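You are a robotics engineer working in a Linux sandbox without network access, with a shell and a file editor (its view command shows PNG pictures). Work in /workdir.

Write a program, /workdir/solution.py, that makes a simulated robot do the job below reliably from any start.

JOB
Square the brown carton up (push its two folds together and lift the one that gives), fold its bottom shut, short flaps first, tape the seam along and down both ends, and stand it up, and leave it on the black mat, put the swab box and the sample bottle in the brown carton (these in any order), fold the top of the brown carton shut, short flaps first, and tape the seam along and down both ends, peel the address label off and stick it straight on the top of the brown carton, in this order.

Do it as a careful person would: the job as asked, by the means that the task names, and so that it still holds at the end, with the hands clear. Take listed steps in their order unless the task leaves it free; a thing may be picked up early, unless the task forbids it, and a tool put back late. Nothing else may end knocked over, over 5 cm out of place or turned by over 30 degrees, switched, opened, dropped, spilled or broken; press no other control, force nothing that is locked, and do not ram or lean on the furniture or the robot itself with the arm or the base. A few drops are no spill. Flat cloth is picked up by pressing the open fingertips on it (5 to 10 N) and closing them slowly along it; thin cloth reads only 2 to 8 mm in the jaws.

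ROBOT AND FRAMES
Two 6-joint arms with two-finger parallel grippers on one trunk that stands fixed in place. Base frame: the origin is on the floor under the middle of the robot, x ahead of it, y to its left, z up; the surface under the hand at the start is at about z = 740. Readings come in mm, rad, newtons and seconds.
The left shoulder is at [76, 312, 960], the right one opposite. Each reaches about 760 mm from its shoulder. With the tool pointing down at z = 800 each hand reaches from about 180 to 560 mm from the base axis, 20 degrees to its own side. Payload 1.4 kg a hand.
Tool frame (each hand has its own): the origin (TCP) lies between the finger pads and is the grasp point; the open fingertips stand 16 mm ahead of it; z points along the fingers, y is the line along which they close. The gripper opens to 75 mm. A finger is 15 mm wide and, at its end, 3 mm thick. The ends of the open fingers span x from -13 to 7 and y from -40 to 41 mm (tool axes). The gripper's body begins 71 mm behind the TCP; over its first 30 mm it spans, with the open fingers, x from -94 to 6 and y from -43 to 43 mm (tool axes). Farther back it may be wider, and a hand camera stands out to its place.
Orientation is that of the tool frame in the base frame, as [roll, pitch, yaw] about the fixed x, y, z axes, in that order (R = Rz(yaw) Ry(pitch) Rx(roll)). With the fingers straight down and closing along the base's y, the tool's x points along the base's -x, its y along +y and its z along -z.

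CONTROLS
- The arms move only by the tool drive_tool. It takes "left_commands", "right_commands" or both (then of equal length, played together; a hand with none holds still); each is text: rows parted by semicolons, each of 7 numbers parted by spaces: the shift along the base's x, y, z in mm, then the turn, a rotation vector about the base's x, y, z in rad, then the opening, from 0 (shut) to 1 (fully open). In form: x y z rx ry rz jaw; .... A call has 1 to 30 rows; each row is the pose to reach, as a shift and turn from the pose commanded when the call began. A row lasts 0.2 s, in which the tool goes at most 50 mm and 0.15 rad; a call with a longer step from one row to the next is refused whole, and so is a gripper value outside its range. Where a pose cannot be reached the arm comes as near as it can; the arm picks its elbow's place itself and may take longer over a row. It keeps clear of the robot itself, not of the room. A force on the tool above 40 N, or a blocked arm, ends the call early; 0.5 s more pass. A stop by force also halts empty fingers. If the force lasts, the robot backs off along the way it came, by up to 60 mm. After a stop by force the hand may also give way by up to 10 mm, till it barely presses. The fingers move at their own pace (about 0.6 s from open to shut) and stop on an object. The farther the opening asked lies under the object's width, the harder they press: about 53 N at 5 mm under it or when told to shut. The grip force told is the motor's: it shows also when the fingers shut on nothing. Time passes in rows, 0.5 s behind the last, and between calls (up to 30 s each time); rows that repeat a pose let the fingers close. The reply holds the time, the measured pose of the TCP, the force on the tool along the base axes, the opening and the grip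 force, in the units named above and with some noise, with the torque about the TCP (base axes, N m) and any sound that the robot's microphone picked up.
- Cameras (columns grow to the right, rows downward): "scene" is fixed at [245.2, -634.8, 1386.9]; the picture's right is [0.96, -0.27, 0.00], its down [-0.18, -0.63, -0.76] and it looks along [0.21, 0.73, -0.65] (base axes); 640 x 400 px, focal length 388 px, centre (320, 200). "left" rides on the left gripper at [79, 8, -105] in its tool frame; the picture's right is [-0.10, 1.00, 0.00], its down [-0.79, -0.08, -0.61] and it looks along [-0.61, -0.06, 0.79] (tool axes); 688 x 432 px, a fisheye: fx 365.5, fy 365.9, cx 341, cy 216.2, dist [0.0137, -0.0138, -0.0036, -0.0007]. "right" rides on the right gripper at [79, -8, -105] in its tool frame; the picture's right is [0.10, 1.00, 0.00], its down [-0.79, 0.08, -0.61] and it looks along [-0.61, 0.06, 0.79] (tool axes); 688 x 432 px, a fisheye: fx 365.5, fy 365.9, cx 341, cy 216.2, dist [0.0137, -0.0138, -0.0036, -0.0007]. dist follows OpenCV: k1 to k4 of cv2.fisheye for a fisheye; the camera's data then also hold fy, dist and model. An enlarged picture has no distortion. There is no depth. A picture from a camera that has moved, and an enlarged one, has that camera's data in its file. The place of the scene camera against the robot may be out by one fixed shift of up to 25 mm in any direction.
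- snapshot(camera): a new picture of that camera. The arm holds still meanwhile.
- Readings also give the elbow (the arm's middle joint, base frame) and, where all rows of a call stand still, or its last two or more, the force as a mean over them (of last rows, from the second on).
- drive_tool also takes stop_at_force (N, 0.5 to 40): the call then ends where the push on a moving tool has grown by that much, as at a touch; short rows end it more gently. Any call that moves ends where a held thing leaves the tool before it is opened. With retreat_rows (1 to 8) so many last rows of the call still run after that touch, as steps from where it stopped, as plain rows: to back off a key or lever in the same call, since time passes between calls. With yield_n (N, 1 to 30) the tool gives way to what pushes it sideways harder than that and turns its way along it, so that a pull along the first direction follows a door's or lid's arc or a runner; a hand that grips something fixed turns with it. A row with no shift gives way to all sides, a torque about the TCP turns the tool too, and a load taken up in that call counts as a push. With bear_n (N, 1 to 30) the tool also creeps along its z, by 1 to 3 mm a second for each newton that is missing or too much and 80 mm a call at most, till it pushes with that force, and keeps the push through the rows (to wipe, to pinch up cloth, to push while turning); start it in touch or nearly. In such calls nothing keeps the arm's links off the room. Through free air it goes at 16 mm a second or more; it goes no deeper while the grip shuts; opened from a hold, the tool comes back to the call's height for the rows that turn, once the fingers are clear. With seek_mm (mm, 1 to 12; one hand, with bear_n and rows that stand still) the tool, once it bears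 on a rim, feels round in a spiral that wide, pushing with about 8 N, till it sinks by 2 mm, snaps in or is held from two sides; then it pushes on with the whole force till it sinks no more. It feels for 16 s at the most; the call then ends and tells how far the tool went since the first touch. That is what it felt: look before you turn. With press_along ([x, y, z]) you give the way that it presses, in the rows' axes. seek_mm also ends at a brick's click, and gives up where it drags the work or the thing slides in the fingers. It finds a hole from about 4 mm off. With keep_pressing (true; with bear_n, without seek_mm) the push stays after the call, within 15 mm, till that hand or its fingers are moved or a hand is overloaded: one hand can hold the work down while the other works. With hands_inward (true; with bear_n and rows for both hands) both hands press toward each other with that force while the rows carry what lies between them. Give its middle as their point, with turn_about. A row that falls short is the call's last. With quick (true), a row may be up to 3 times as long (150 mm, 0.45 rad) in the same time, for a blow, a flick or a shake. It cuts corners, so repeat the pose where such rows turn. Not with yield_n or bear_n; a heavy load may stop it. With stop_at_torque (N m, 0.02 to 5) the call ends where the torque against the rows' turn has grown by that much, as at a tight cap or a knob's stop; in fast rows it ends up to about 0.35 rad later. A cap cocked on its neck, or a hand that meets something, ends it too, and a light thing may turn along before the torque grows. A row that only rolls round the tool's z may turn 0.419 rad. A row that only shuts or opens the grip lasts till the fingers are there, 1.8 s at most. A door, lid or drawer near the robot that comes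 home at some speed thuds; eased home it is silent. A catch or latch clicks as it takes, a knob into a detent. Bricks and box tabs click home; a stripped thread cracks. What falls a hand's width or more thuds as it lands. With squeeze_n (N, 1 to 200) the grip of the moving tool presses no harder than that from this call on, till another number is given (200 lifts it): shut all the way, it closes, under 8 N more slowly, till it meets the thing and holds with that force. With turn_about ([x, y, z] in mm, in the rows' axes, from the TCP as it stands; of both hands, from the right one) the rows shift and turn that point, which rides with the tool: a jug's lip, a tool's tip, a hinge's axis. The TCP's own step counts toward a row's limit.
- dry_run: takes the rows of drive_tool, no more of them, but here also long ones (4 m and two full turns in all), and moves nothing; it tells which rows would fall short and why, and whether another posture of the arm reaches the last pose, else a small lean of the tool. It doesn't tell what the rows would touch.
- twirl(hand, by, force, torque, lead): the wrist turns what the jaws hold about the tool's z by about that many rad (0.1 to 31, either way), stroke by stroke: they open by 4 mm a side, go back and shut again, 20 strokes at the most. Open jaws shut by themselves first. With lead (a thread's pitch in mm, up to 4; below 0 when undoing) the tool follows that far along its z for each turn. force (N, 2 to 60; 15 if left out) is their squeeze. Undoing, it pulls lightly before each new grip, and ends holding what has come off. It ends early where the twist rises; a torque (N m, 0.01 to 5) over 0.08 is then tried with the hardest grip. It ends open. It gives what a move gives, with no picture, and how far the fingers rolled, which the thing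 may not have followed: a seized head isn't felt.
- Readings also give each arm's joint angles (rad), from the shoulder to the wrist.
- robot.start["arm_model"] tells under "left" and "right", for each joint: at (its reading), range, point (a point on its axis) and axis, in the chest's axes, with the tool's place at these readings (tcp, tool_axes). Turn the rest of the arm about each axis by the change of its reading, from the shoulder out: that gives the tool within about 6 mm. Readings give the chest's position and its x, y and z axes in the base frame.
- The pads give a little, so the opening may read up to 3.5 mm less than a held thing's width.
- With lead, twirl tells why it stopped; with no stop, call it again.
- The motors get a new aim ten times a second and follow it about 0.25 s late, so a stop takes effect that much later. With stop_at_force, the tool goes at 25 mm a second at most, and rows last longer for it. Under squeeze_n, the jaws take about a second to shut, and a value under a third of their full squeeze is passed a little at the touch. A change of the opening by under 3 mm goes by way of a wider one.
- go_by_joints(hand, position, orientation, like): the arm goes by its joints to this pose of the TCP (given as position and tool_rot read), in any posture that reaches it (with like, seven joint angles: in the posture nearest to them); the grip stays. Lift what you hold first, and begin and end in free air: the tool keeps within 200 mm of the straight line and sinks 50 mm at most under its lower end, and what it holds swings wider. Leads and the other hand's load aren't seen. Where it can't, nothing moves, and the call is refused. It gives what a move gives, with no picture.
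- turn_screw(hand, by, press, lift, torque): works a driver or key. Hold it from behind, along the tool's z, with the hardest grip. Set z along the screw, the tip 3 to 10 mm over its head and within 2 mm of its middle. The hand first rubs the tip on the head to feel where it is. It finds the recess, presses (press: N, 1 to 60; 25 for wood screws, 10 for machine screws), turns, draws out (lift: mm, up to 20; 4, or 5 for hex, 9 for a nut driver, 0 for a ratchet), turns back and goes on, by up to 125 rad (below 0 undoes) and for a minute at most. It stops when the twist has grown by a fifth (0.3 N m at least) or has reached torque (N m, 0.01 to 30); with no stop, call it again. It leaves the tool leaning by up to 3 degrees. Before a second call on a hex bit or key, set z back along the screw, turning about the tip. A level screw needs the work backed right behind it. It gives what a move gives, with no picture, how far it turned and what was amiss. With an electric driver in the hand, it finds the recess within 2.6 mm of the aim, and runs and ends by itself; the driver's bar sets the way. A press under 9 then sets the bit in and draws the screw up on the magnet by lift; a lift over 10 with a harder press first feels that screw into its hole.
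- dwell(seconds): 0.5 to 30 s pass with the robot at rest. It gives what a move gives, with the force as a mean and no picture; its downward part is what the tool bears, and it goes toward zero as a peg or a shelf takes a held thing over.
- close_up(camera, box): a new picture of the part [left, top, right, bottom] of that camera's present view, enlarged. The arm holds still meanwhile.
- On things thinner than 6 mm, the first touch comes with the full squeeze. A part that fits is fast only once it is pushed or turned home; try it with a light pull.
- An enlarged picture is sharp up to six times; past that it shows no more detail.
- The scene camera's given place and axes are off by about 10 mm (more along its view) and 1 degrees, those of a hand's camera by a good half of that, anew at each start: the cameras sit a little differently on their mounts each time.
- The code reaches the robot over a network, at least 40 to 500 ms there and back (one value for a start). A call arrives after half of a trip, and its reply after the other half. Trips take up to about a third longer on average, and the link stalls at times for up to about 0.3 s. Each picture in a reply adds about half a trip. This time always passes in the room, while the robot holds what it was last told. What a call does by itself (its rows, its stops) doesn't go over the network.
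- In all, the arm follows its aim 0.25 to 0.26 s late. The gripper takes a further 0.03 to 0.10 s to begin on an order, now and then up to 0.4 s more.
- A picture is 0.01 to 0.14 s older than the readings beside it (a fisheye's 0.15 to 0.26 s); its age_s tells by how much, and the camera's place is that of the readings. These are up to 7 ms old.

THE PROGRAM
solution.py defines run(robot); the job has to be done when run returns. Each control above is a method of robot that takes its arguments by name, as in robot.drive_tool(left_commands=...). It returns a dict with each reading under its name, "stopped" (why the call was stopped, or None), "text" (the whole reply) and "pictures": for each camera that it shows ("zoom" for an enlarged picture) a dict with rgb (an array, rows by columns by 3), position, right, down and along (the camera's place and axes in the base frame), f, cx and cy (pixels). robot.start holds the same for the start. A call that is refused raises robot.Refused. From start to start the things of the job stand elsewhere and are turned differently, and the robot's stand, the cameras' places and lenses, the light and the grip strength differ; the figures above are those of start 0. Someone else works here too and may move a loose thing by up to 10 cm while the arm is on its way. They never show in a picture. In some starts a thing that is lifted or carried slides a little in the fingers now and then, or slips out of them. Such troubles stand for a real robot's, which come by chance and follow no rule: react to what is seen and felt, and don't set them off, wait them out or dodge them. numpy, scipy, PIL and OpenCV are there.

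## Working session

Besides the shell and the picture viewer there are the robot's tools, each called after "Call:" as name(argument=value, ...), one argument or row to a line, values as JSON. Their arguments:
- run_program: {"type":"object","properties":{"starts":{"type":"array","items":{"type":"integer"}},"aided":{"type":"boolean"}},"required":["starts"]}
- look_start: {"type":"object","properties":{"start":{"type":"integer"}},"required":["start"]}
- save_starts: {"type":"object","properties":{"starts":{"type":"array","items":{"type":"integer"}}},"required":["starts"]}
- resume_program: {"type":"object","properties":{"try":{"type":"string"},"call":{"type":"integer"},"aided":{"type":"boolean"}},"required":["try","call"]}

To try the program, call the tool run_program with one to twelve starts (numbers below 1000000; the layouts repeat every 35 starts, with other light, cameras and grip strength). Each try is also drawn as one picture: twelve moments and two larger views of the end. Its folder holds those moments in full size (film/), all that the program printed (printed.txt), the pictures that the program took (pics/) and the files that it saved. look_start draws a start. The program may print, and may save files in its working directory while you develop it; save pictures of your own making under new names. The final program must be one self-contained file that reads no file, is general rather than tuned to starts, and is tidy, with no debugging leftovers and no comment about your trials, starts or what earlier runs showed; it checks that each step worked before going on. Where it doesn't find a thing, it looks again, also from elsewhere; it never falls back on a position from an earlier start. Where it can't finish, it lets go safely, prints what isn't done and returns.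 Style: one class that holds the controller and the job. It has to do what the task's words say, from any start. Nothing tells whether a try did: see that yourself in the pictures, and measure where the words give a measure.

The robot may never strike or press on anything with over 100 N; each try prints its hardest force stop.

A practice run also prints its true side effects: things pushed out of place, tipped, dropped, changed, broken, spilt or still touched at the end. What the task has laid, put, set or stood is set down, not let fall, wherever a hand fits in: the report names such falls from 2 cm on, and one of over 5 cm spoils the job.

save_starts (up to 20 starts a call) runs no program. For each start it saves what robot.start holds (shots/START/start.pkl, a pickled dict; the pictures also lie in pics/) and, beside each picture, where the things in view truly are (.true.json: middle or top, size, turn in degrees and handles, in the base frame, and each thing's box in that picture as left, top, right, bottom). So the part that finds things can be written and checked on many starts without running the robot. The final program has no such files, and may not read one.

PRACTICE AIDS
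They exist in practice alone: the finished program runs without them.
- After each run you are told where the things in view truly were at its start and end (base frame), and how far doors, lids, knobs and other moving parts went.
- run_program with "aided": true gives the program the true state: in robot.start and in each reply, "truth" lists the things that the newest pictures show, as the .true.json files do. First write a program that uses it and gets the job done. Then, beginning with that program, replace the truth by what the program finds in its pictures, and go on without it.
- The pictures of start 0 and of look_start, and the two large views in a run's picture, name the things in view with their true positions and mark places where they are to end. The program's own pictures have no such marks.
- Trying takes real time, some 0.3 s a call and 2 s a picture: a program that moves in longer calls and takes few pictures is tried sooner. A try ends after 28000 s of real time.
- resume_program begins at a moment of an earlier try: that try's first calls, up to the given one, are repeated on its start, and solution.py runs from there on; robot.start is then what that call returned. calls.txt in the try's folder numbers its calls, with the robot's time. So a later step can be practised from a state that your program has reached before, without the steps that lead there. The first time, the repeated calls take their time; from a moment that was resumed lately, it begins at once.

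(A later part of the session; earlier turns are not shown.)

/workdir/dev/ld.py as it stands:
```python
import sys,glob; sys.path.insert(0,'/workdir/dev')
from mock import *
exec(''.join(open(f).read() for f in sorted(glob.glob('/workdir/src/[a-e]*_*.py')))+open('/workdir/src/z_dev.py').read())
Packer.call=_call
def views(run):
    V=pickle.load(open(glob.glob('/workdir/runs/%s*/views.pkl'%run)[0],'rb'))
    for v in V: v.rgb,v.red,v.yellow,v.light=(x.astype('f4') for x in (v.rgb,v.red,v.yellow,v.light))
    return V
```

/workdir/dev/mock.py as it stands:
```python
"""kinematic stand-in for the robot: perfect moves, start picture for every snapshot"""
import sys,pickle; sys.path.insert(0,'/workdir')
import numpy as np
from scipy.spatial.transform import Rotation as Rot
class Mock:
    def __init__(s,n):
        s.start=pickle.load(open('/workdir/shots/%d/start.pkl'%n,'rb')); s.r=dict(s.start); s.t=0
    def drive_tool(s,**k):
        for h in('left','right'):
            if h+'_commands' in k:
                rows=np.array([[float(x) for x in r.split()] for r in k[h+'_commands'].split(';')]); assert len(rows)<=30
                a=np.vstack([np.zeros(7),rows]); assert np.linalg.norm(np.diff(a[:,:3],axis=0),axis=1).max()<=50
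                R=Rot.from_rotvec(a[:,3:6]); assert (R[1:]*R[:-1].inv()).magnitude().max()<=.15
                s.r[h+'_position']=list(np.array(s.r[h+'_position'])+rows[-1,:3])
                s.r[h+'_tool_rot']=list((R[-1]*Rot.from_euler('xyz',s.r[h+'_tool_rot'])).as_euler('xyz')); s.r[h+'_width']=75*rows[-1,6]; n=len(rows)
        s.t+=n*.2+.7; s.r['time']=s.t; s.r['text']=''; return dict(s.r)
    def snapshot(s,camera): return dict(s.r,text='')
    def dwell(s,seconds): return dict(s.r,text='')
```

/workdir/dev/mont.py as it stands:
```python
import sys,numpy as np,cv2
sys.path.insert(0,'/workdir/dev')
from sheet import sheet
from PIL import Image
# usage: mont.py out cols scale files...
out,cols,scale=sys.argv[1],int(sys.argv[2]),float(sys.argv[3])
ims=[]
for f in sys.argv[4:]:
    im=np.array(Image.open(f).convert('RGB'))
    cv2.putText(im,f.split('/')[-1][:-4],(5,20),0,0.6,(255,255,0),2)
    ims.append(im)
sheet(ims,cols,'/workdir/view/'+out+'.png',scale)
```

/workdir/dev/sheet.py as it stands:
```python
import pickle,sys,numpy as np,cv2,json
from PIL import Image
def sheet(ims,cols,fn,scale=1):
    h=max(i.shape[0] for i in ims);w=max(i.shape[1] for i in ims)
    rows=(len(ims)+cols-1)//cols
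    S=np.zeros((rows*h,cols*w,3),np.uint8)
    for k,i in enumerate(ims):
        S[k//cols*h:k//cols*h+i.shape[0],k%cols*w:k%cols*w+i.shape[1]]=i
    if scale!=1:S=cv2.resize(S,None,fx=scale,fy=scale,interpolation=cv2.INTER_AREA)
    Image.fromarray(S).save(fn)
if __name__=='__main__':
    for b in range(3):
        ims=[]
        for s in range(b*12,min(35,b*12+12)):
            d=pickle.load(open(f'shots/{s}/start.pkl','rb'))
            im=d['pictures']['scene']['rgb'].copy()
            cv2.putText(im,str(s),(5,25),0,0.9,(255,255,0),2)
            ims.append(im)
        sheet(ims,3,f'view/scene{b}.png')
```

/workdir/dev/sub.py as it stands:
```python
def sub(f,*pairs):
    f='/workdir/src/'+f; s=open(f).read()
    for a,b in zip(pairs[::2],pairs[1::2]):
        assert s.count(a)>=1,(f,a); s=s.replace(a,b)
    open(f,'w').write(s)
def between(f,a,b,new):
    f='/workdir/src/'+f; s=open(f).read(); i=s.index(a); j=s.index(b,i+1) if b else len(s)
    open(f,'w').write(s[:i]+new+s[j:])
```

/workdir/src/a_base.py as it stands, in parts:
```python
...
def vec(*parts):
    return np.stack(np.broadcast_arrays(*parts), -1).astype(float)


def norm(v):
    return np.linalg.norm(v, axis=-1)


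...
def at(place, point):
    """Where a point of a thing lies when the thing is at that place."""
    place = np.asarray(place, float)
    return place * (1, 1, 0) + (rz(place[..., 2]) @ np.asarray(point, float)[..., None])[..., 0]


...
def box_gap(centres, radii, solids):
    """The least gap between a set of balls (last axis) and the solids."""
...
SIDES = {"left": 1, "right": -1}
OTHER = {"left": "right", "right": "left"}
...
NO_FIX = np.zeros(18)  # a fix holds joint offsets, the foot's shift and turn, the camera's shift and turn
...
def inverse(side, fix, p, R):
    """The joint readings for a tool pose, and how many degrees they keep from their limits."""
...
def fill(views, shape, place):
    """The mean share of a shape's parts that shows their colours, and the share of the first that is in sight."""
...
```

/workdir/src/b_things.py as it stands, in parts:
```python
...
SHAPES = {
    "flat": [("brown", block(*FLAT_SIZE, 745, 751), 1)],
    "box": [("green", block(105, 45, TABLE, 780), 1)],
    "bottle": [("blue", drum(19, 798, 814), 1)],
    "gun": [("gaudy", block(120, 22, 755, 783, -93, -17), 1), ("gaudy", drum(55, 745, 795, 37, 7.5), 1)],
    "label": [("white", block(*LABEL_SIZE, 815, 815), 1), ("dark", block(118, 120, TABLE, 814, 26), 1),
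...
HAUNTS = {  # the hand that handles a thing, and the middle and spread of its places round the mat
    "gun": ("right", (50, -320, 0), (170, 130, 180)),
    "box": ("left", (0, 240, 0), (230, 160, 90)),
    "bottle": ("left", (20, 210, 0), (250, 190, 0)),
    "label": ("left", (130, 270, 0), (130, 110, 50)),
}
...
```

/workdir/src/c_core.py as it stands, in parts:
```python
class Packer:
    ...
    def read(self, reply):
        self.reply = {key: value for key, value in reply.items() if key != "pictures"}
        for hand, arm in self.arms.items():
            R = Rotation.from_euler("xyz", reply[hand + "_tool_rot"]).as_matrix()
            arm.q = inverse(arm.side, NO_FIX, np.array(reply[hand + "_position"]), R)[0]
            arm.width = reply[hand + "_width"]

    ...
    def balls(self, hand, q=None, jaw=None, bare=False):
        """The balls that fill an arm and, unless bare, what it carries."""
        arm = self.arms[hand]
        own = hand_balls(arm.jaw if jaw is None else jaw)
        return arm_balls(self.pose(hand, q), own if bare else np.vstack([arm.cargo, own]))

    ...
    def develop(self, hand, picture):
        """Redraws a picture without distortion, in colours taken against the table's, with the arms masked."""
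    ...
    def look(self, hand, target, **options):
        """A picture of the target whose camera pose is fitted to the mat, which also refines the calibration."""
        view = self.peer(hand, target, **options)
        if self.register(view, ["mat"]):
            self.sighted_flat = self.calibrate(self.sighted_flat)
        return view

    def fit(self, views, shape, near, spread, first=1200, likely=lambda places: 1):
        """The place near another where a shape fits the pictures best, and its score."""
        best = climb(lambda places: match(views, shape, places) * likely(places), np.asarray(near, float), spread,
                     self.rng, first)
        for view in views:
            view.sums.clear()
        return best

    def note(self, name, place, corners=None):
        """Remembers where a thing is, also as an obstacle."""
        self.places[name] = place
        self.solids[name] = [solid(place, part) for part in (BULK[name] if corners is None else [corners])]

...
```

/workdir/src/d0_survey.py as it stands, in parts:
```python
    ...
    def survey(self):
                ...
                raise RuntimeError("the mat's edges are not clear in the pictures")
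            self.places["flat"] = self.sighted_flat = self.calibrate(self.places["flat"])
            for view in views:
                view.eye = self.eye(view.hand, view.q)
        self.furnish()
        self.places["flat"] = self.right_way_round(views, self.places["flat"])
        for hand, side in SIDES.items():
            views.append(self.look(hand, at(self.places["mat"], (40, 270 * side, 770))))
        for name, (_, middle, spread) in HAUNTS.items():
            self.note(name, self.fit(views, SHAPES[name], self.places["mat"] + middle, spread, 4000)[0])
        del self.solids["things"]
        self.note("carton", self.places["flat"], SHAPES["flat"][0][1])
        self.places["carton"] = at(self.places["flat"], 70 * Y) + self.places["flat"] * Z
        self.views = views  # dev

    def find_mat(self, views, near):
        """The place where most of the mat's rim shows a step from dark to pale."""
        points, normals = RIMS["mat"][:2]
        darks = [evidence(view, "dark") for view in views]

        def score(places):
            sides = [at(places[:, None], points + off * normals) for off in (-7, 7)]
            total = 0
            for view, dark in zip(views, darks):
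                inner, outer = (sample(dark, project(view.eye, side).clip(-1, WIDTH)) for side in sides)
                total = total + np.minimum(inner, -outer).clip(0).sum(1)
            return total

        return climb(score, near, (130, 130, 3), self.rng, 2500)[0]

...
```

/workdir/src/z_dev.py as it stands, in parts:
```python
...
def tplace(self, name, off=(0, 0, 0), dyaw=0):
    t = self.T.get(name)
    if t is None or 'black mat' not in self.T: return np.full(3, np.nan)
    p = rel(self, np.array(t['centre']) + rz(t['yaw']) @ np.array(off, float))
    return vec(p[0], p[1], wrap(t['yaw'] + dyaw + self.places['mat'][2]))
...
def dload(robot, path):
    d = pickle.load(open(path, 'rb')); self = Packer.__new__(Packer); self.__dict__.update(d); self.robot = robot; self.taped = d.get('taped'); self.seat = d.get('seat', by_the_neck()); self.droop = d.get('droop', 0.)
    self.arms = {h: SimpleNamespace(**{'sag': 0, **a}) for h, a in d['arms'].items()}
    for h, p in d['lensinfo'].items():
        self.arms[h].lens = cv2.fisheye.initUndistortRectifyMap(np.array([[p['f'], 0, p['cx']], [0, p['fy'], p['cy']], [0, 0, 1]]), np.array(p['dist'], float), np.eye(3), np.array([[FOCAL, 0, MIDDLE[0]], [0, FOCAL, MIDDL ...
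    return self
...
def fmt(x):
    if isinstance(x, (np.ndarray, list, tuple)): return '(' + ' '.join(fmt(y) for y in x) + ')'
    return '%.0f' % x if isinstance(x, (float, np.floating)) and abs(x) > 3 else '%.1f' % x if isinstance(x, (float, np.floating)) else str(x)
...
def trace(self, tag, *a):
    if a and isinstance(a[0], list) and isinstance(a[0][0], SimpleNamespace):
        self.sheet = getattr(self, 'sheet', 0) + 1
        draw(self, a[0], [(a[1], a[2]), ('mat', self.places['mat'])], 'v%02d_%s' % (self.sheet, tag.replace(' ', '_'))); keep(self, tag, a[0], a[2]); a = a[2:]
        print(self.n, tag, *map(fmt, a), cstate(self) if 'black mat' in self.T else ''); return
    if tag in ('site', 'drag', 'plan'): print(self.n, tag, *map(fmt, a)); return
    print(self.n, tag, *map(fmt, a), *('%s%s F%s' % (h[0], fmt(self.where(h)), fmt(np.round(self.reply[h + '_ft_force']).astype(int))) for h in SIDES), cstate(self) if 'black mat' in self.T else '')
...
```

```bash
cd /workdir; cat > dev/resurvey.py <<'E'
exec(open("/workdir/dev/ld.py").read())
import json, os
from PIL import Image
def survey_views(run):
    P = dload(Mock(0), run + '/step0.pkl')
    calls = [l.split() for l in open(run + '/calls.txt')]
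    count = sum(c[3] == 'snapshot' for c in calls[:P.n])
    files = [f for f in sorted(glob.glob(run + '/pics/*.json')) if 'true' not in f and not os.path.basename(f).startswith('000')][1:count]
    V = []
    for f in files:
        hand = f.split('_')[-1][:-5]; d = json.load(open(f)); arm = P.arms[hand]
        R = Rotation.from_matrix(np.c_[d['right'], d['down'], d['along']]).as_matrix() @ arm.mount[1].T
        arm.q = inverse(arm.side, NO_FIX, np.array(d['position']) - R @ arm.mount[0], R)[0]; arm.width = 75
        P.arms[OTHER[hand]].q = vec(10 * SIDES[OTHER[hand]], -22, 118, 74, 0, 0)
        V.append(P.develop(hand, dict(rgb=np.array(Image.open(f[:-5] + '.png').convert('RGB')))))
    return P, V
TRUE = {'gun': ('red tape gun', 0), 'box': ('swab box', 0), 'bottle': ('sample bottle', 0), 'label': ('address label', 90)}
E
cat > /tmp/t2.py <<'E'
exec(open("/workdir/dev/resurvey.py").read())
runs=[os.path.dirname(f) for f in sorted(glob.glob('runs/10*/step0.pkl'))+sorted(glob.glob('runs/099*/step0.pkl'))][int(sys.argv[1])::2]
for run in runs:
    if not os.path.isdir(run+'/pics'): continue
    P,V=survey_views(run); o=[]
    for name in HAUNTS:
        place=P.places[name]; err=norm((place-tplace(P,TRUE[name][0],dyaw=TRUE[name][1]))[:2])
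        fs=np.array([fill([v],SHAPES[name][:2],place) for v in V])
        good=fs[fs[:,1]>0.6]
        o.append('%s e%3.0f all %.2f/%.1f best %.2f n%d'%(name,err,*fill(V,SHAPES[name][:2],place),good[:,0].max() if len(good) else 0,len(good)))
    print(run[5:],fmt((P.places['label']-P.places['mat'])),*o,flush=True)
E
(python3 /tmp/t2.py 0 > /tmp/o0 2>&1 & python3 /tmp/t2.py 1 > /tmp/o1 2>&1; wait); cat /tmp/o0 /tmp/o1 | sort | cut -c1-200
```

```text
099_start24 (107 282 2.4) gun e  1 all 0.91/0.1 best 0.94 n5 box e  5 all 0.82/0.1 best 0.91 n7 bottle e  6 all 0.72/0.1 best 0.81 n6 label e  6 all 0.89/0.0 best 0.92 n4
099_start25 (118 268 -12) gun e  4 all 0.90/0.3 best 0.93 n4 box e  1 all 0.87/0.0 best 0.90 n4 bottle e  4 all 0.73/0.8 best 0.77 n6 label e  3 all 0.87/0.1 best 0.88 n4
099_start26 (141 284 -1.0) gun e  3 all 0.90/0.0 best 0.91 n2 box e  4 all 0.88/0.3 best 0.92 n5 bottle e  8 all 0.75/0.0 best 0.82 n2 label e  4 all 0.91/0.2 best 0.94 n5
099_start27 (127 274 -10) gun e  4 all 0.93/0.2 best 0.97 n8 box e  3 all 0.84/0.3 best 0.92 n7 bottle e  4 all 0.82/0.0 best 0.85 n6 label e  3 all 0.92/0.5 best 0.94 n8
099_start28 (165 275 0.7) gun e  3 all 0.94/0.1 best 0.97 n5 box e  5 all 0.75/0.1 best 0.87 n4 bottle e  5 all 0.80/0.1 best 0.85 n3 label e  5 all 0.92/0.2 best 0.93 n4
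099_start29 (172 274 2.3) gun e  3 all 0.93/0.1 best 0.94 n3 box e  5 all 0.82/0.6 best 0.87 n7 bottle e  6 all 0.85/0.2 best 0.90 n3 label e  4 all 0.91/0.8 best 0.93 n6
099_start30 (139 274 -8) gun e  1 all 0.91/0.1 best 0.91 n4 box e  3 all 0.92/0.2 best 0.92 n3 bottle e  1 all 0.85/0.0 best 0.90 n5 label e  3 all 0.92/0.4 best 0.94 n5
099_start31 (185 259 9) gun e  4 all 0.91/0.2 best 0.82 n2 box e  5 all 0.84/0.0 best 0.90 n5 bottle e  5 all 0.75/0.0 best 0.83 n2 label e  3 all 0.89/0.0 best 0.96 n3
099_start32 (170 270 0.9) gun e  4 all 0.91/0.1 best 0.96 n4 box e  3 all 0.88/0.1 best 0.91 n4 bottle e  5 all 0.77/0.5 best 0.89 n7 label e  4 all 0.89/0.2 best 0.91 n5
099_start33 (162 277 0.8) gun e  7 all 0.92/0.1 best 0.96 n2 box e  5 all 0.86/0.4 best 0.90 n4 bottle e  7 all 0.60/0.1 best 0.80 n1 label e  6 all 0.90/0.8 best 0.94 n6
099_start34 (157 284 2.2) gun e  7 all 0.86/0.0 best 0.91 n6 box e  8 all 0.85/0.4 best 0.95 n6 bottle e  7 all 0.76/0.3 best 0.80 n6 label e  9 all 0.85/0.3 best 0.94 n9
099_start6 (189 285 -2.4) gun e  2 all 0.91/0.1 best 0.93 n4 box e  3 all 0.81/0.6 best 0.87 n5 bottle e  4 all 0.77/0.1 best 0.84 n2 label e  5 all 0.85/0.7 best 0.91 n4
100_start47 (144 278 -11) gun e  2 all 0.89/0.1 best 0.93 n3 box e  5 all 0.75/0.1 best 0.88 n6 bottle e  8 all 0.69/0.1 best 0.71 n2 label e  6 all 0.88/0.2 best 0.92 n4
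100_start51 (171 266 -12) gun enan all 0.91/0.5 best 0.94 n6 box e  9 all 0.78/0.0 best 0.85 n3 bottle e  7 all 0.66/0.1 best 0.76 n2 label e  8 all 0.85/0.0 best 0.88 n3
100_start52 (132 278 -21) gun e 10 all 0.90/0.1 best 0.92 n5 box e  5 all 0.79/0.1 best 0.84 n5 bottle e  6 all 0.80/0.1 best 0.77 n3 label e  4 all 0.89/0.2 best 0.92 n4
100_start53 (210 260 1.7) gun e 11 all 0.88/0.1 best 0.94 n4 box e 11 all 0.77/0.0 best 0.83 n4 bottle e 11 all 0.65/0.0 best 0.79 n4 label e 11 all 0.86/0.0 best 0.90 n3
100_start56 (161 275 1.3) gun e  3 all 0.92/0.1 best 0.96 n3 box e  3 all 0.85/0.5 best 0.92 n6 bottle e  2 all 0.74/0.1 best 0.83 n4 label e  4 all 0.88/0.5 best 0.92 n5
100_start59 (107 282 1.4) gun e  2 all 0.93/0.1 best 0.94 n4 box e  3 all 0.85/0.5 best 0.90 n5 bottle e  3 all 0.83/0.3 best 0.89 n4 label e  4 all 0.90/0.5 best 0.91 n7
100_start61 (140 284 -0.8) gun e  4 all 0.90/0.0 best 0.93 n4 box e  4 all 0.86/0.5 best 0.91 n7 bottle e  6 all 0.84/0.1 best 0.96 n6 label e  4 all 0.90/0.3 best 0.94 n6
100_start63 (165 274 0.8) gun e  3 all 0.91/0.2 best 0.97 n5 box e  5 all 0.72/0.1 best 0.84 n3 bottle e  5 all 0.82/0.0 best 0.83 n3 label e  4 all 0.91/0.2 best 0.96 n6
100_start65 (136 274 -7) gun e  3 all 0.92/0.1 best 0.96 n4 box e  3 all 0.92/0.3 best 0.94 n6 bottle e  1 all 0.78/0.1 best 0.89 n5 label e  2 all 0.91/0.4 best 0.93 n4
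100_start66 (186 258 9) gun e  3 all 0.93/0.1 best 0.96 n4 box e  3 all 0.82/0.0 best 0.88 n3 bottle e  4 all 0.54/0.0 best 0.81 n5 label e  3 all 0.88/0.0 best 0.96 n3
100_start67 (170 271 0.7) gun e  3 all 0.90/0.1 best 0.96 n4 box e  2 all 0.86/0.1 best 0.91 n5 bottle e  6 all 0.76/0.5 best 0.91 n6 label e  4 all 0.90/0.2 best 0.95 n6
100_start69 (156 280 2.6) gun e  5 all 0.90/0.0 best 0.93 n5 box e  4 all 0.89/0.3 best 0.93 n5 bottle e  3 all 0.79/0.3 best 0.86 n6 label e  5 all 0.88/0.3 best 0.93 n6
101_start101 (185 258 9) gun e  3 all 0.93/0.3 best 0.96 n5 box e  5 all 0.87/0.1 best 0.91 n7 bottle e  3 all 0.66/0.0 best 0.77 n4 label e  3 all 0.88/0.0 best 0.95 n4
101_start102 (170 272 0.7) gun e  6 all 0.91/0.2 best 0.94 n5 box e  4 all 0.86/0.2 best 0.90 n5 bottle e  6 all 0.76/0.5 best 0.85 n6 label e  5 all 0.89/0.3 best 0.91 n5
101_start104 (153 280 2.6) gun e  3 all 0.88/0.0 best 0.92 n5 box e  3 all 0.88/0.3 best 0.90 n5 bottle e  2 all 0.79/0.2 best 0.85 n5 label e  4 all 0.89/0.3 best 0.92 n6
101_start41 (187 284 -2.5) gun e  3 all 0.90/0.2 best 0.93 n3 box e  3 all 0.81/0.7 best 0.86 n8 bottle e  4 all 0.79/0.1 best 0.85 n3 label e  6 all 0.84/0.7 best 0.91 n5
101_start72 (160 275 -0.2) gun e  3 all 0.94/0.2 best 0.95 n5 box e  5 all 0.77/0.0 best 0.83 n5 bottle e  4 all 0.81/0.4 best 0.93 n5 label e  5 all 0.87/0.4 best 0.90 n5
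101_start75 (144 281 -2.7) gun e  4 all 0.90/0.1 best 0.93 n4 box e  2 all 0.90/0.1 best 0.93 n6 bottle e  2 all 0.82/0.0 best 0.88 n4 label e  1 all 0.90/0.1 best 0.93 n4
101_start82 (145 280 -10) gun e  2 all 0.91/0.1 best 0.95 n3 box e  4 all 0.78/0.0 best 0.88 n5 bottle e  6 all 0.65/0.0 best 0.77 n2 label e  6 all 0.89/0.1 best 0.91 n4
101_start86 (171 268 -12) gun enan all 0.91/0.5 best 0.97 n6 box e  8 all 0.71/0.0 best 0.86 n3 bottle e  7 all 0.63/0.0 best 0.86 n2 label e  6 all 0.90/0.0 best 0.92 n2
101_start88 (208 265 1.9) gun e 12 all 0.86/0.2 best 0.94 n6 box e 14 all 0.76/0.0 best 0.83 n6 bottle e 11 all 0.71/0.0 best 0.76 n5 label e 14 all 0.84/0.0 best 0.88 n3
101_start91 (162 275 0.2) gun e  4 all 0.93/0.1 best 0.93 n3 box e  2 all 0.88/0.4 best 0.91 n6 bottle e  2 all 0.78/0.1 best 0.83 n5 label e  3 all 0.92/0.4 best 0.93 n4
101_start94 (110 282 0.8) gun e  3 all 0.93/0.1 best 0.92 n4 box e  6 all 0.84/0.5 best 0.88 n5 bottle e  6 all 0.79/0.4 best 0.85 n4 label e  7 all 0.89/0.6 best 0.93 n7
101_start96 (139 282 -0.4) gun e  1 all 0.89/0.0 best 0.89 n3 box e  2 all 0.87/0.4 best 0.90 n10 bottle e  5 all 0.70/0.0 best 0.86 n9 label e  2 all 0.92/0.2 best 0.94 n8
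103_start105 (151 286 3) gun e  3 all 0.90/0.4 best 0.92 n7 box e  7 all 0.80/0.0 best 0.88 n4 bottle e  5 all 0.76/0.0 best 0.84 n4 label e  7 all 0.88/0.1 best 0.93 n4
103_start106 (173 283 -4) gun e  5 all 0.91/0.1 best 0.92 n4 box e  4 all 0.83/0.3 best 0.88 n5 bottle e  5 all 0.86/0.0 best 0.85 n2 label e  5 all 0.92/0.4 best 0.93 n5
103_start108 (162 280 0.9) gun e  9 all 0.88/0.3 best 0.92 n6 box e  6 all 0.76/0.2 best 0.85 n5 bottle e  9 all 0.78/0.1 best 0.80 n5 label e  8 all 0.89/0.1 best 0.95 n4
103_start109 (183 247 21) gun e  2 all 0.92/0.1 best 0.93 n3 box e  3 all 0.89/0.2 best 0.92 n4 bottle e  2 all 0.71/0.0 best 0.77 n3 label e  4 all 0.90/0.3 best 0.91 n5
103_start111 (185 290 -1.5) gun e  1 all 0.90/0.2 best 0.92 n5 box e  2 all 0.79/0.9 best 0.85 n8 bottle e  5 all 0.80/0.3 best 0.96 n4 label e  2 all 0.86/0.4 best 0.91 n2
103_start112 (184 250 18) gun e  3 all 0.88/0.1 best 0.93 n3 box e  7 all 0.79/0.3 best 0.90 n2 bottle e  6 all 0.67/0.2 best 0.82 n4 label e  8 all 0.89/0.7 best 0.91 n6
103_start113 (156 276 -0.6) gun e  2 all 0.92/0.0 best 0.94 n5 box e  8 all 0.85/0.2 best 0.93 n7 bottle e  8 all 0.74/0.1 best 0.84 n5 label e  8 all 0.86/0.2 best 0.91 n7
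103_start114 (168 270 -0.4) gun e  2 all 0.92/0.2 best 0.94 n3 box e  9 all 0.81/0.1 best 0.84 n5 bottle e  7 all 0.69/0.0 best 0.74 n3 label e  8 all 0.85/0.1 best 0.89 n5
103_start115 (165 291 0.8) gun e  1 all 0.93/0.1 best 0.94 n4 box e  2 all 0.78/0.2 best 0.91 n6 bottle e  2 all 0.83/0.6 best 0.89 n6 label e  1 all 0.91/0.3 best 0.92 n4
103_start121 (169 269 -12) gun e  0 all 0.92/0.4 best 0.95 n7 box e  8 all 0.82/0.0 best 0.89 n2 bottle e  7 all 0.83/0.1 best 0.84 n3 label e  6 all 0.87/0.0 best 0.90 n2
103_start136 (188 258 9) gun e  4 all 0.93/0.3 best 0.98 n6 box e  5 all 0.87/0.1 best 0.90 n5 bottle e  2 all 0.64/0.1 best 0.79 n3 label e  4 all 0.91/0.1 best 0.94 n5
103_start137 (172 271 0.7) gun e  4 all 0.93/0.1 best 0.95 n4 box e  4 all 0.88/0.2 best 0.91 n4 bottle e  6 all 0.74/0.6 best 0.83 n8 label e  5 all 0.89/0.2 best 0.93 n5
106_start116 (147 281 -6) gun e  6 all 0.92/0.3 best 0.93 n6 box e  8 all 0.89/0.4 best 0.95 n4 bottle e  9 all 0.78/0.4 best 0.89 n5 label e  7 all 0.91/0.4 best 0.92 n3
106_start118 (170 272 -2.0) gun e  2 all 0.90/0.1 best 0.94 n3 box e  5 all 0.87/0.0 best 0.91 n2 bottle e  5 all 0.68/0.0 best 0.88 n4 label e  6 all 0.88/0.1 best 0.92 n5
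106_start119 (171 274 0.3) gun e  5 all 0.88/0.1 best 0.89 n4 box e  1 all 0.79/0.4 best 0.87 n5 bottle e  2 all 0.82/0.2 best 0.87 n4 label e  2 all 0.90/0.7 best 0.94 n5
106_start120 (157 278 -0.8) gun e  4 all 0.91/0.4 best 0.96 n5 box e  4 all 0.88/0.0 best 0.90 n3 bottle e  4 all 0.63/0.0 best 0.75 n1 label e  5 all 0.92/0.0 best 0.92 n2
106_start124 (155 276 -7) gun e  2 all 0.93/0.1 best 0.94 n3 box e  3 all 0.92/0.1 best 0.94 n5 bottle e  2 all 0.77/0.2 best 0.85 n2 label e  2 all 0.93/0.1 best 0.94 n4
106_start125 (191 261 -15) gun e  3 all 0.91/0.1 best 0.94 n5 box e  5 all 0.77/0.0 best 0.85 n8 bottle e  5 all 0.82/0.2 best 0.86 n4 label e  3 all 0.93/0.1 best 0.95 n4
106_start127 (164 273 0.7) gun e  2 all 0.93/0.1 best 0.96 n5 box e  3 all 0.88/0.6 best 0.92 n10 bottle e  3 all 0.77/0.1 best 0.88 n7 label e  3 all 0.91/0.4 best 0.94 n10
106_start128 (139 286 -0.4) gun e  4 all 0.94/0.1 best 0.95 n3 box e  2 all 0.91/0.2 best 0.92 n4 bottle e  1 all 0.76/0.0 best 0.85 n4 label e  1 all 0.89/0.2 best 0.91 n3
106_start130 (119 270 -12) gun e  3 all 0.92/0.3 best 0.93 n3 box e  4 all 0.88/0.0 best 0.92 n4 bottle e  2 all 0.77/0.8 best 0.80 n6 label e  2 all 0.91/0.1 best 0.92 n4
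106_start132 (130 272 -10) gun e  2 all 0.92/0.1 best 0.92 n2 box e  5 all 0.82/0.2 best 0.84 n4 bottle e  4 all 0.78/0.1 best 0.85 n4 label e  5 all 0.89/0.2 best 0.91 n5
106_start134 (171 276 3) gun e  4 all 0.91/0.1 best 0.95 n2 box e  5 all 0.83/0.6 best 0.90 n7 bottle e  4 all 0.86/0.3 best 0.82 n2 label e  4 all 0.92/0.7 best 0.93 n6
106_start138 (161 276 0.8) gun e  4 all 0.93/0.1 best 0.97 n4 box e  4 all 0.91/0.2 best 0.92 n5 bottle e  5 all 0.74/0.3 best 0.90 n4 label e  5 all 0.92/0.5 best 0.95 n6
109_start152 (145 279 -10) gun e  1 all 0.91/0.1 best 0.94 n3 box e  3 all 0.80/0.2 best 0.90 n6 bottle e  6 all 0.74/0.1 best 0.80 n2 label e  5 all 0.91/0.3 best 0.91 n5
109_start156 (170 267 -13) gun e  1 all 0.92/0.3 best 0.94 n6 box e  9 all 0.75/0.0 best 0.89 n3 bottle e  6 all 0.70/0.1 best 0.80 n3 label e  7 all 0.88/0.0 best 0.89 n2
109_start157 (135 276 -21) gun e  8 all 0.91/0.1 best 0.93 n3 box e  4 all 0.78/0.1 best 0.88 n6 bottle e  5 all 0.81/0.1 best 0.84 n5 label e  6 all 0.88/0.6 best 0.91 n6
109_start158 (206 256 1.0) gun e  3 all 0.89/0.0 best 0.92 n3 box e  7 all 0.75/0.1 best 0.84 n6 bottle e  5 all 0.75/0.0 best 0.82 n6 label e  6 all 0.85/0.1 best 0.91 n3
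109_start161 (161 276 0.9) gun e  4 all 0.93/0.2 best 0.94 n3 box e  4 all 0.90/0.5 best 0.92 n5 bottle e  2 all 0.80/0.1 best 0.89 n4 label e  4 all 0.92/0.5 best 0.94 n4
109_start164 (105 283 2.0) gun e  2 all 0.93/0.2 best 0.94 n6 box e  3 all 0.89/0.5 best 0.91 n6 bottle e  2 all 0.80/0.4 best 0.87 n6 label e  3 all 0.92/0.5 best 0.94 n5
109_start166 (140 284 -0.9) gun e  4 all 0.90/0.0 best 0.93 n3 box e  3 all 0.87/0.4 best 0.91 n7 bottle e  7 all 0.85/0.1 best 0.89 n3 label e  4 all 0.90/0.2 best 0.94 n5
109_start168 (164 274 0.2) gun e  3 all 0.93/0.2 best 0.95 n3 box e  4 all 0.74/0.3 best 0.79 n5 bottle e  6 all 0.82/0.3 best 0.88 n5 label e  4 all 0.85/0.4 best 0.90 n3
109_start170 (138 274 -8) gun e  1 all 0.91/0.0 best 0.92 n3 box e  2 all 0.92/0.2 best 0.96 n4 bottle e  0 all 0.82/0.0 best 0.87 n6 label e  2 all 0.90/0.4 best 0.94 n6
109_start171 (-62 196 -43) gun e  5 all 0.91/0.1 best 0.91 n3 box e  5 all 0.86/0.0 best 0.90 n4 bottle e  4 all 0.73/0.0 best 0.84 n5 label e254 all 0.57/0.2 best 0.59 n3
109_start172 (170 270 0.4) gun e  4 all 0.93/0.1 best 0.95 n4 box e  2 all 0.87/0.1 best 0.91 n4 bottle e  6 all 0.76/0.5 best 0.86 n8 label e  4 all 0.89/0.2 best 0.92 n5
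109_start174 (153 278 2.3) gun e  5 all 0.92/0.0 best 0.95 n4 box e  1 all 0.89/0.3 best 0.91 n5 bottle e  1 all 0.79/0.3 best 0.88 n7 label e  2 all 0.88/0.3 best 0.90 n5
```

```bash
cd /workdir; cat > /tmp/t3.py <<'E'
exec(open("/workdir/dev/resurvey.py").read())
runs=['runs/109_start171','runs/103_start136','runs/101_start101','runs/100_start66','runs/099_start31','runs/109_start156','runs/103_start121','runs/106_start120','runs/101_start86','runs/109_start158','runs/100_start53']
for run in runs:
    P,V=survey_views(run); name='label'
    true=tplace(P,'address label',dyaw=90); hand,middle,spread=HAUNTS[name]; middle=P.places['mat']+middle
    a=P.fit(V,SHAPES[name],true,(10,10,5),300)
    b=P.fit(V,SHAPES[name],middle,spread,4000,lambda p:norm((p-true)[:,:2])>90)
    c=P.fit(V,SHAPES[name],middle,spread,4000,lambda p:(norm((p-true)[:,:2])>90)&(np.abs(p-middle)<spread).all(1))
    def best(place):
        fs=np.array([fill([v],SHAPES[name][:2],place) for v in V]); good=fs[fs[:,1]>0.6]; return round(good[:,0].max(),2) if len(good) else 0
    print(run,*[(fmt(x[0]-P.places['mat']),int(x[1]),best(x[0])) for x in (a,b,c)])
E
python3 /tmp/t3.py
```

```text
runs/109_start171 ('(186 255 10)', 52253, np.float64(0.89)) ('(-63 202 -44)', 61837, np.float64(0.72)) ('(0.1 204 -22)', 47844, np.float64(0.67))
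runs/103_start136 ('(186 257 9)', 146904, np.float64(0.95)) ('(-71 207 -28)', 65167, np.float64(0.59)) ('(0.0 200 -34)', 59841, np.float64(0.73))
runs/101_start101 ('(188 257 9)', 123055, np.float64(0.94)) ('(-17 219 -25)', 97323, np.float64(0.63)) ('(0.0 216 -33)', 89247, np.float64(0.62))
runs/100_start66 ('(187 256 9)', 101940, np.float64(0.94)) ('(-11 202 -14)', 43152, np.float64(0.65)) ('(0.1 205 -19)', 40423, np.float64(0.64))
runs/099_start31 ('(186 256 9)', 93421, np.float64(0.94)) ('(-20 205 -15)', 37367, np.float64(0.63)) ('(0.0 205 -20)', 34613, np.float64(0.69))
runs/109_start156 ('(165 271 -11)', 33444, np.float64(0.93)) ('(46 193 -47)', 25019, np.float64(0.35)) ('(46 193 -47)', 25018, np.float64(0.35))
runs/103_start121 ('(165 273 -12)', 29144, np.float64(0.92)) ('(-84 193 -27)', 37868, np.float64(0.64)) ('(14 183 -48)', 21362, np.float64(0.38))
runs/106_start120 ('(157 279 -0.2)', 71255, np.float64(0.93)) ('(16 182 -58)', 18872, np.float64(0.39)) ('(27 176 -49)', 18179, np.float64(0.41))
runs/101_start86 ('(167 266 -11)', 41963, np.float64(0.93)) ('(13 202 -32)', 26687, np.float64(0.35)) ('(13 202 -32)', 26682, np.float64(0.35))
runs/109_start158 ('(206 254 0.9)', 86135, np.float64(0.9)) ('(292 431 -17)', 18410, np.float64(0.68)) ('(82 199 -37)', 7999, np.float64(0.36))
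runs/100_start53 ('(203 253 1.7)', 119852, np.float64(0.93)) ('(-2.9 221 -18)', 36869, np.float64(0.51)) ('(0.1 220 -17)', 36719, np.float64(0.5))
```

```bash
cd /workdir; python3 - <<'E'
exec(open('/workdir/dev/sub.py').read())
sub('d0_survey.py','''        for name, (_, middle, spread) in HAUNTS.items():
            self.note(name, self.fit(views, SHAPES[name], self.places["mat"] + middle, spread, 4000)[0])
''','''        for name in HAUNTS:
            self.discover(name, views)
''','''    def find_mat(self, views, near):
''','''    def discover(self, name, views):
        """Finds a thing in the survey's pictures; unless one of them shows it well, in a new one."""
        hand, middle, spread = HAUNTS[name]
        middle, shape = self.places["mat"] + middle, SHAPES[name]
        for enough in (0.78, 0.74, 0.68, 0.64, 0.6):
            place = self.fit(views, shape, middle, spread, 4000)[0]
            self.trace("plan", "discover", name, place, len(views))
            if any(right > enough and seen > 0.6 for right, seen in (fill([view], shape[:2], place) for view in views)):
                return self.note(name, place)
            views = [self.look(hand, at(middle, 780 * Z), novelty=25)]
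        raise RuntimeError("the %s is not in sight" % name)

    def find_mat(self, views, near):
''')
E
grep -a "passed its limit" runs/10[0-9]*/log.txt | grep -v TROUBLE | grep -v 109_start171 | sed 's/the force on the tool passed its limit at//; s/(the readings.*measured one//' | cut -c1-170; grep -a "passed its limit" runs/10[0-9]*/log.txt | grep TROUBLE | grep -v 109_start171| sed 's/RuntimeError.*//; s/<_d[a-z]*//g' | cut -c1-150; grep -a -l "passed its limit" runs/108*/printed.txt
```

```text
runs/100_start61/log.txt:   [114] stopped in row 2 (left hand):  43 N  (-11 31 125 17 -32 -19) (-3 37 114 34 29 -5) (-11 31 124 18 -34 -18) (-3 37 114 33 28 -4)
runs/101_start102/log.txt:   [192] stopped in row 1 (right hand):  40 N  (10 -22 118 74 0.0 -0.1) (-6 78 31 76 18 52) (10 -22 118 74 0.0 -0.1) (-6 77 33 75 19 52)
runs/101_start94/log.txt:   [33] stopped in row 2 (left hand):  56 N  (-9 28 106 50 -1.9 83) (-10 -22 118 74 0.0 0.2) (-9 27 106 50 -1.4 83) (-10 -22 118 74 0.1 0.2)
runs/103_start113/log.txt:   [32] stopped in row 2 (left hand):  41 N  (-10 43 80 54 1.2 84) (-10 -22 118 74 0.4 0.0) (-10 43 80 55 0.9 84) (-10 -22 118 74 0.4 0.0)
runs/100_start61/log.txt:TROUBLE drive<move<reach<open_tube<square 
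runs/101_start102/log.txt:TROUBLE drive<drive 
runs/101_start94/log.txt:TROUBLE drive<move<reach<pick<fetch<make_room 
runs/103_start113/log.txt:TROUBLE drive<move<reach<pick<fetch<make_room 
runs/108_start148/printed.txt
```

```bash
cd /workdir; for r in 101_start94 103_start113; do sed -n 2,12p runs/$r/log.txt | cut -c1-150; done; cat > /tmp/t1.py <<'E'
exec(open("/workdir/dev/ld.py").read())
for run,q in (('101_start94',vec(-9,27.5,106,50,-1.6,83)),('103_start113',vec(-10,43,80,54.5,1,84))):
    P=dload(Mock(0),'runs/%s/step0.pkl'%run)
    print({k:fmt(v) for k,v in P.places.items()})
    pose=P.pose('left',q); print(pose.p,fmt(pose.R))
    c,r=P.balls('left',q,0.85)
    for name,boxes in P.solids.items():
        g=np.array([box_gap(c[i:i+1],r[i:i+1],boxes) for i in range(len(r))])
        i=g.argsort()[:3]
        if g.min()<60: print(name,[(int(k-len(r)),fmt(c[k]),int(r[k]),round(float(g[k]))) for k in i])
E
python3 /tmp/t1.py; python3 dev/mont.py a 2 1.5 runs/101_start94/v01_locate_box.jpg runs/101_start94/v02_locate_box.jpg runs/103_start113/v01_locate_box.jpg runs/103_start113/v02_locate_box.jpg; grep -a -B1 -A1 "passed" runs/108_start148/printed.txt | cut -c1-200
```

```text
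mat(-2.4 0.6 -0.1) flat(1.6 -2.9 0.5) apex (-0.6 6 0.3 6) (-5 2.5 -4 3) gun(1.7 -2.0 0.1) box(6 0.8 -0.6) bottle(6 0.8 0.0) label(7 1.0 -1.2)
24 plan box False (180 0.0 0.0 12) -8
25 plan box True (0.0 0.0 6 38) -0.5
27 locate box (397 327 -89) (-6 1.9 0.2) 0.9 0.7 C=[397  91 744] y-98 t0 
32 locate box (394 333 -90) (-2.8 6 -0.8) 0.8 0.6 C=[397  91 744] y-98 t0 
   [33] stopped in row 2 (left hand): the force on the tool passed its limit at 56 N (the readings are from after the stop); the commanded pose is now
TROUBLE drive<move<_dmove<reach<pick<fetch<make_room RuntimeError('a move was cut short: stopped in row 2 (left hand): the force on the tool passed it
37 plan box False (0.0 0.0 0.0 12) -4
38 plan box True (180 4 13 14) 4
40 locate box (398 329 -89) (4 -4 1.6) 0.9 0.9 C=[397  91 744] y-98 t0 
42 locate box (398 329 -89) (0.2 -0.3 -0.5) 0.9 1.0 C=[397  91 744] y-98 t0 
mat(-4 7 1.3) flat(2.6 -4 -0.1) apex (13 -0.3 15 -2.2) (-6 -16 -2.7 -13) gun(1.1 -2.0 -0.2) box(8 -0.9 -0.9) bottle(8 1.6 -0.0) label(7 -2.1 -0.6)
23 plan box False (0.0 6 0.0 12) -8
24 plan box True (180 0.0 6 17) -4
26 locate box (493 299 89) (-7 4 0.9) 0.9 0.9 C=[424  77 744] y-90 t0 
31 locate box (491 304 89) (-1.7 5 -0.7) 0.9 0.9 C=[424  77 744] y-90 t0 
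   [32] stopped in row 2 (left hand): the force on the tool passed its limit at 41 N (the readings are from after the stop); the commanded pose is now
TROUBLE drive<_ddrive<move<_dmove<reach<pick<fetch<make_room RuntimeError('a move was cut short: stopped in row 2 (left hand): the force on the tool p
36 plan box False (0.0 9 0.0 12) -13
37 plan box True (180 0.0 -16 18) 3
39 locate box (494 298 89) (3 -6 0.6) 0.9 1.0 C=[424  77 744] y-90 t0 
42 locate box (493 298 89) (-0.9 -0.1 -0.1) 0.9 0.9 C=[424  77 744] y-90 t0 
{'mat': '(383 51 -0.1)', 'flat': '(388 18 -8)', 'gun': '(494 -276 3)', 'box': '(403 325 -90)', 'bottle': '(320 307 -0.1)', 'label': '(492 332 0.8)', 'carton': '(398 88 -8)'}
[400.6 289.2 829.1] ((-0.0 1.0 -0.1) (1.0 0.0 0.0) (0.0 -0.1 -1.0))
rack [(-18, '(411 380 952)', 18, 40), (-19, '(412 347 954)', 9, 79), (-20, '(412 322 954)', 9, 102)]
box [(-62, '(434 288 813)', 2, 31), (-61, '(434 295 813)', 2, 31), (-49, '(365 287 819)', 2, 40)]
bottle [(-48, '(365 294 819)', 2, 20), (-49, '(365 287 819)', 2, 20), (-46, '(365 293 832)', 4, 24)]
label [(-61, '(434 295 813)', 2, 0), (-62, '(434 288 813)', 2, 4), (-59, '(436 294 826)', 4, 6)]
{'mat': '(431 7 1.3)', 'flat': '(428 2.8 1.2)', 'gun': '(468 -290 11)', 'box': '(500 295 88)', 'bottle': '(359 331 1.3)', 'label': '(587 284 0.7)', 'carton': '(427 73 1.2)'}
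[491.7 283.5 828.4] ((0.0 1.0 -0.0) (1.0 -0.0 0.0) (0.0 -0.0 -1.0))
rack [(-18, '(494 376 951)', 18, -8), (-19, '(494 343 954)', 9, 34), (-20, '(494 318 954)', 9, 59)]
box [(-62, '(526 281 815)', 2, 33), (-61, '(526 288 815)', 2, 33), (-49, '(457 282 816)', 2, 39)]
label [(-61, '(526 288 815)', 2, 1), (-62, '(526 281 815)', 2, 1), (-60, '(527 270 828)', 4, 8)]
Trouble: a move was cut short: stopped in row 2 (left hand): the force on the tool passed its limit at 40 N (the readings are from after the stop); the commanded pose is now the measured one
Trouble: a move was cut short: stopped in row 9 (left hand): the held thing left the tool; the commanded pose is now the measured one
```

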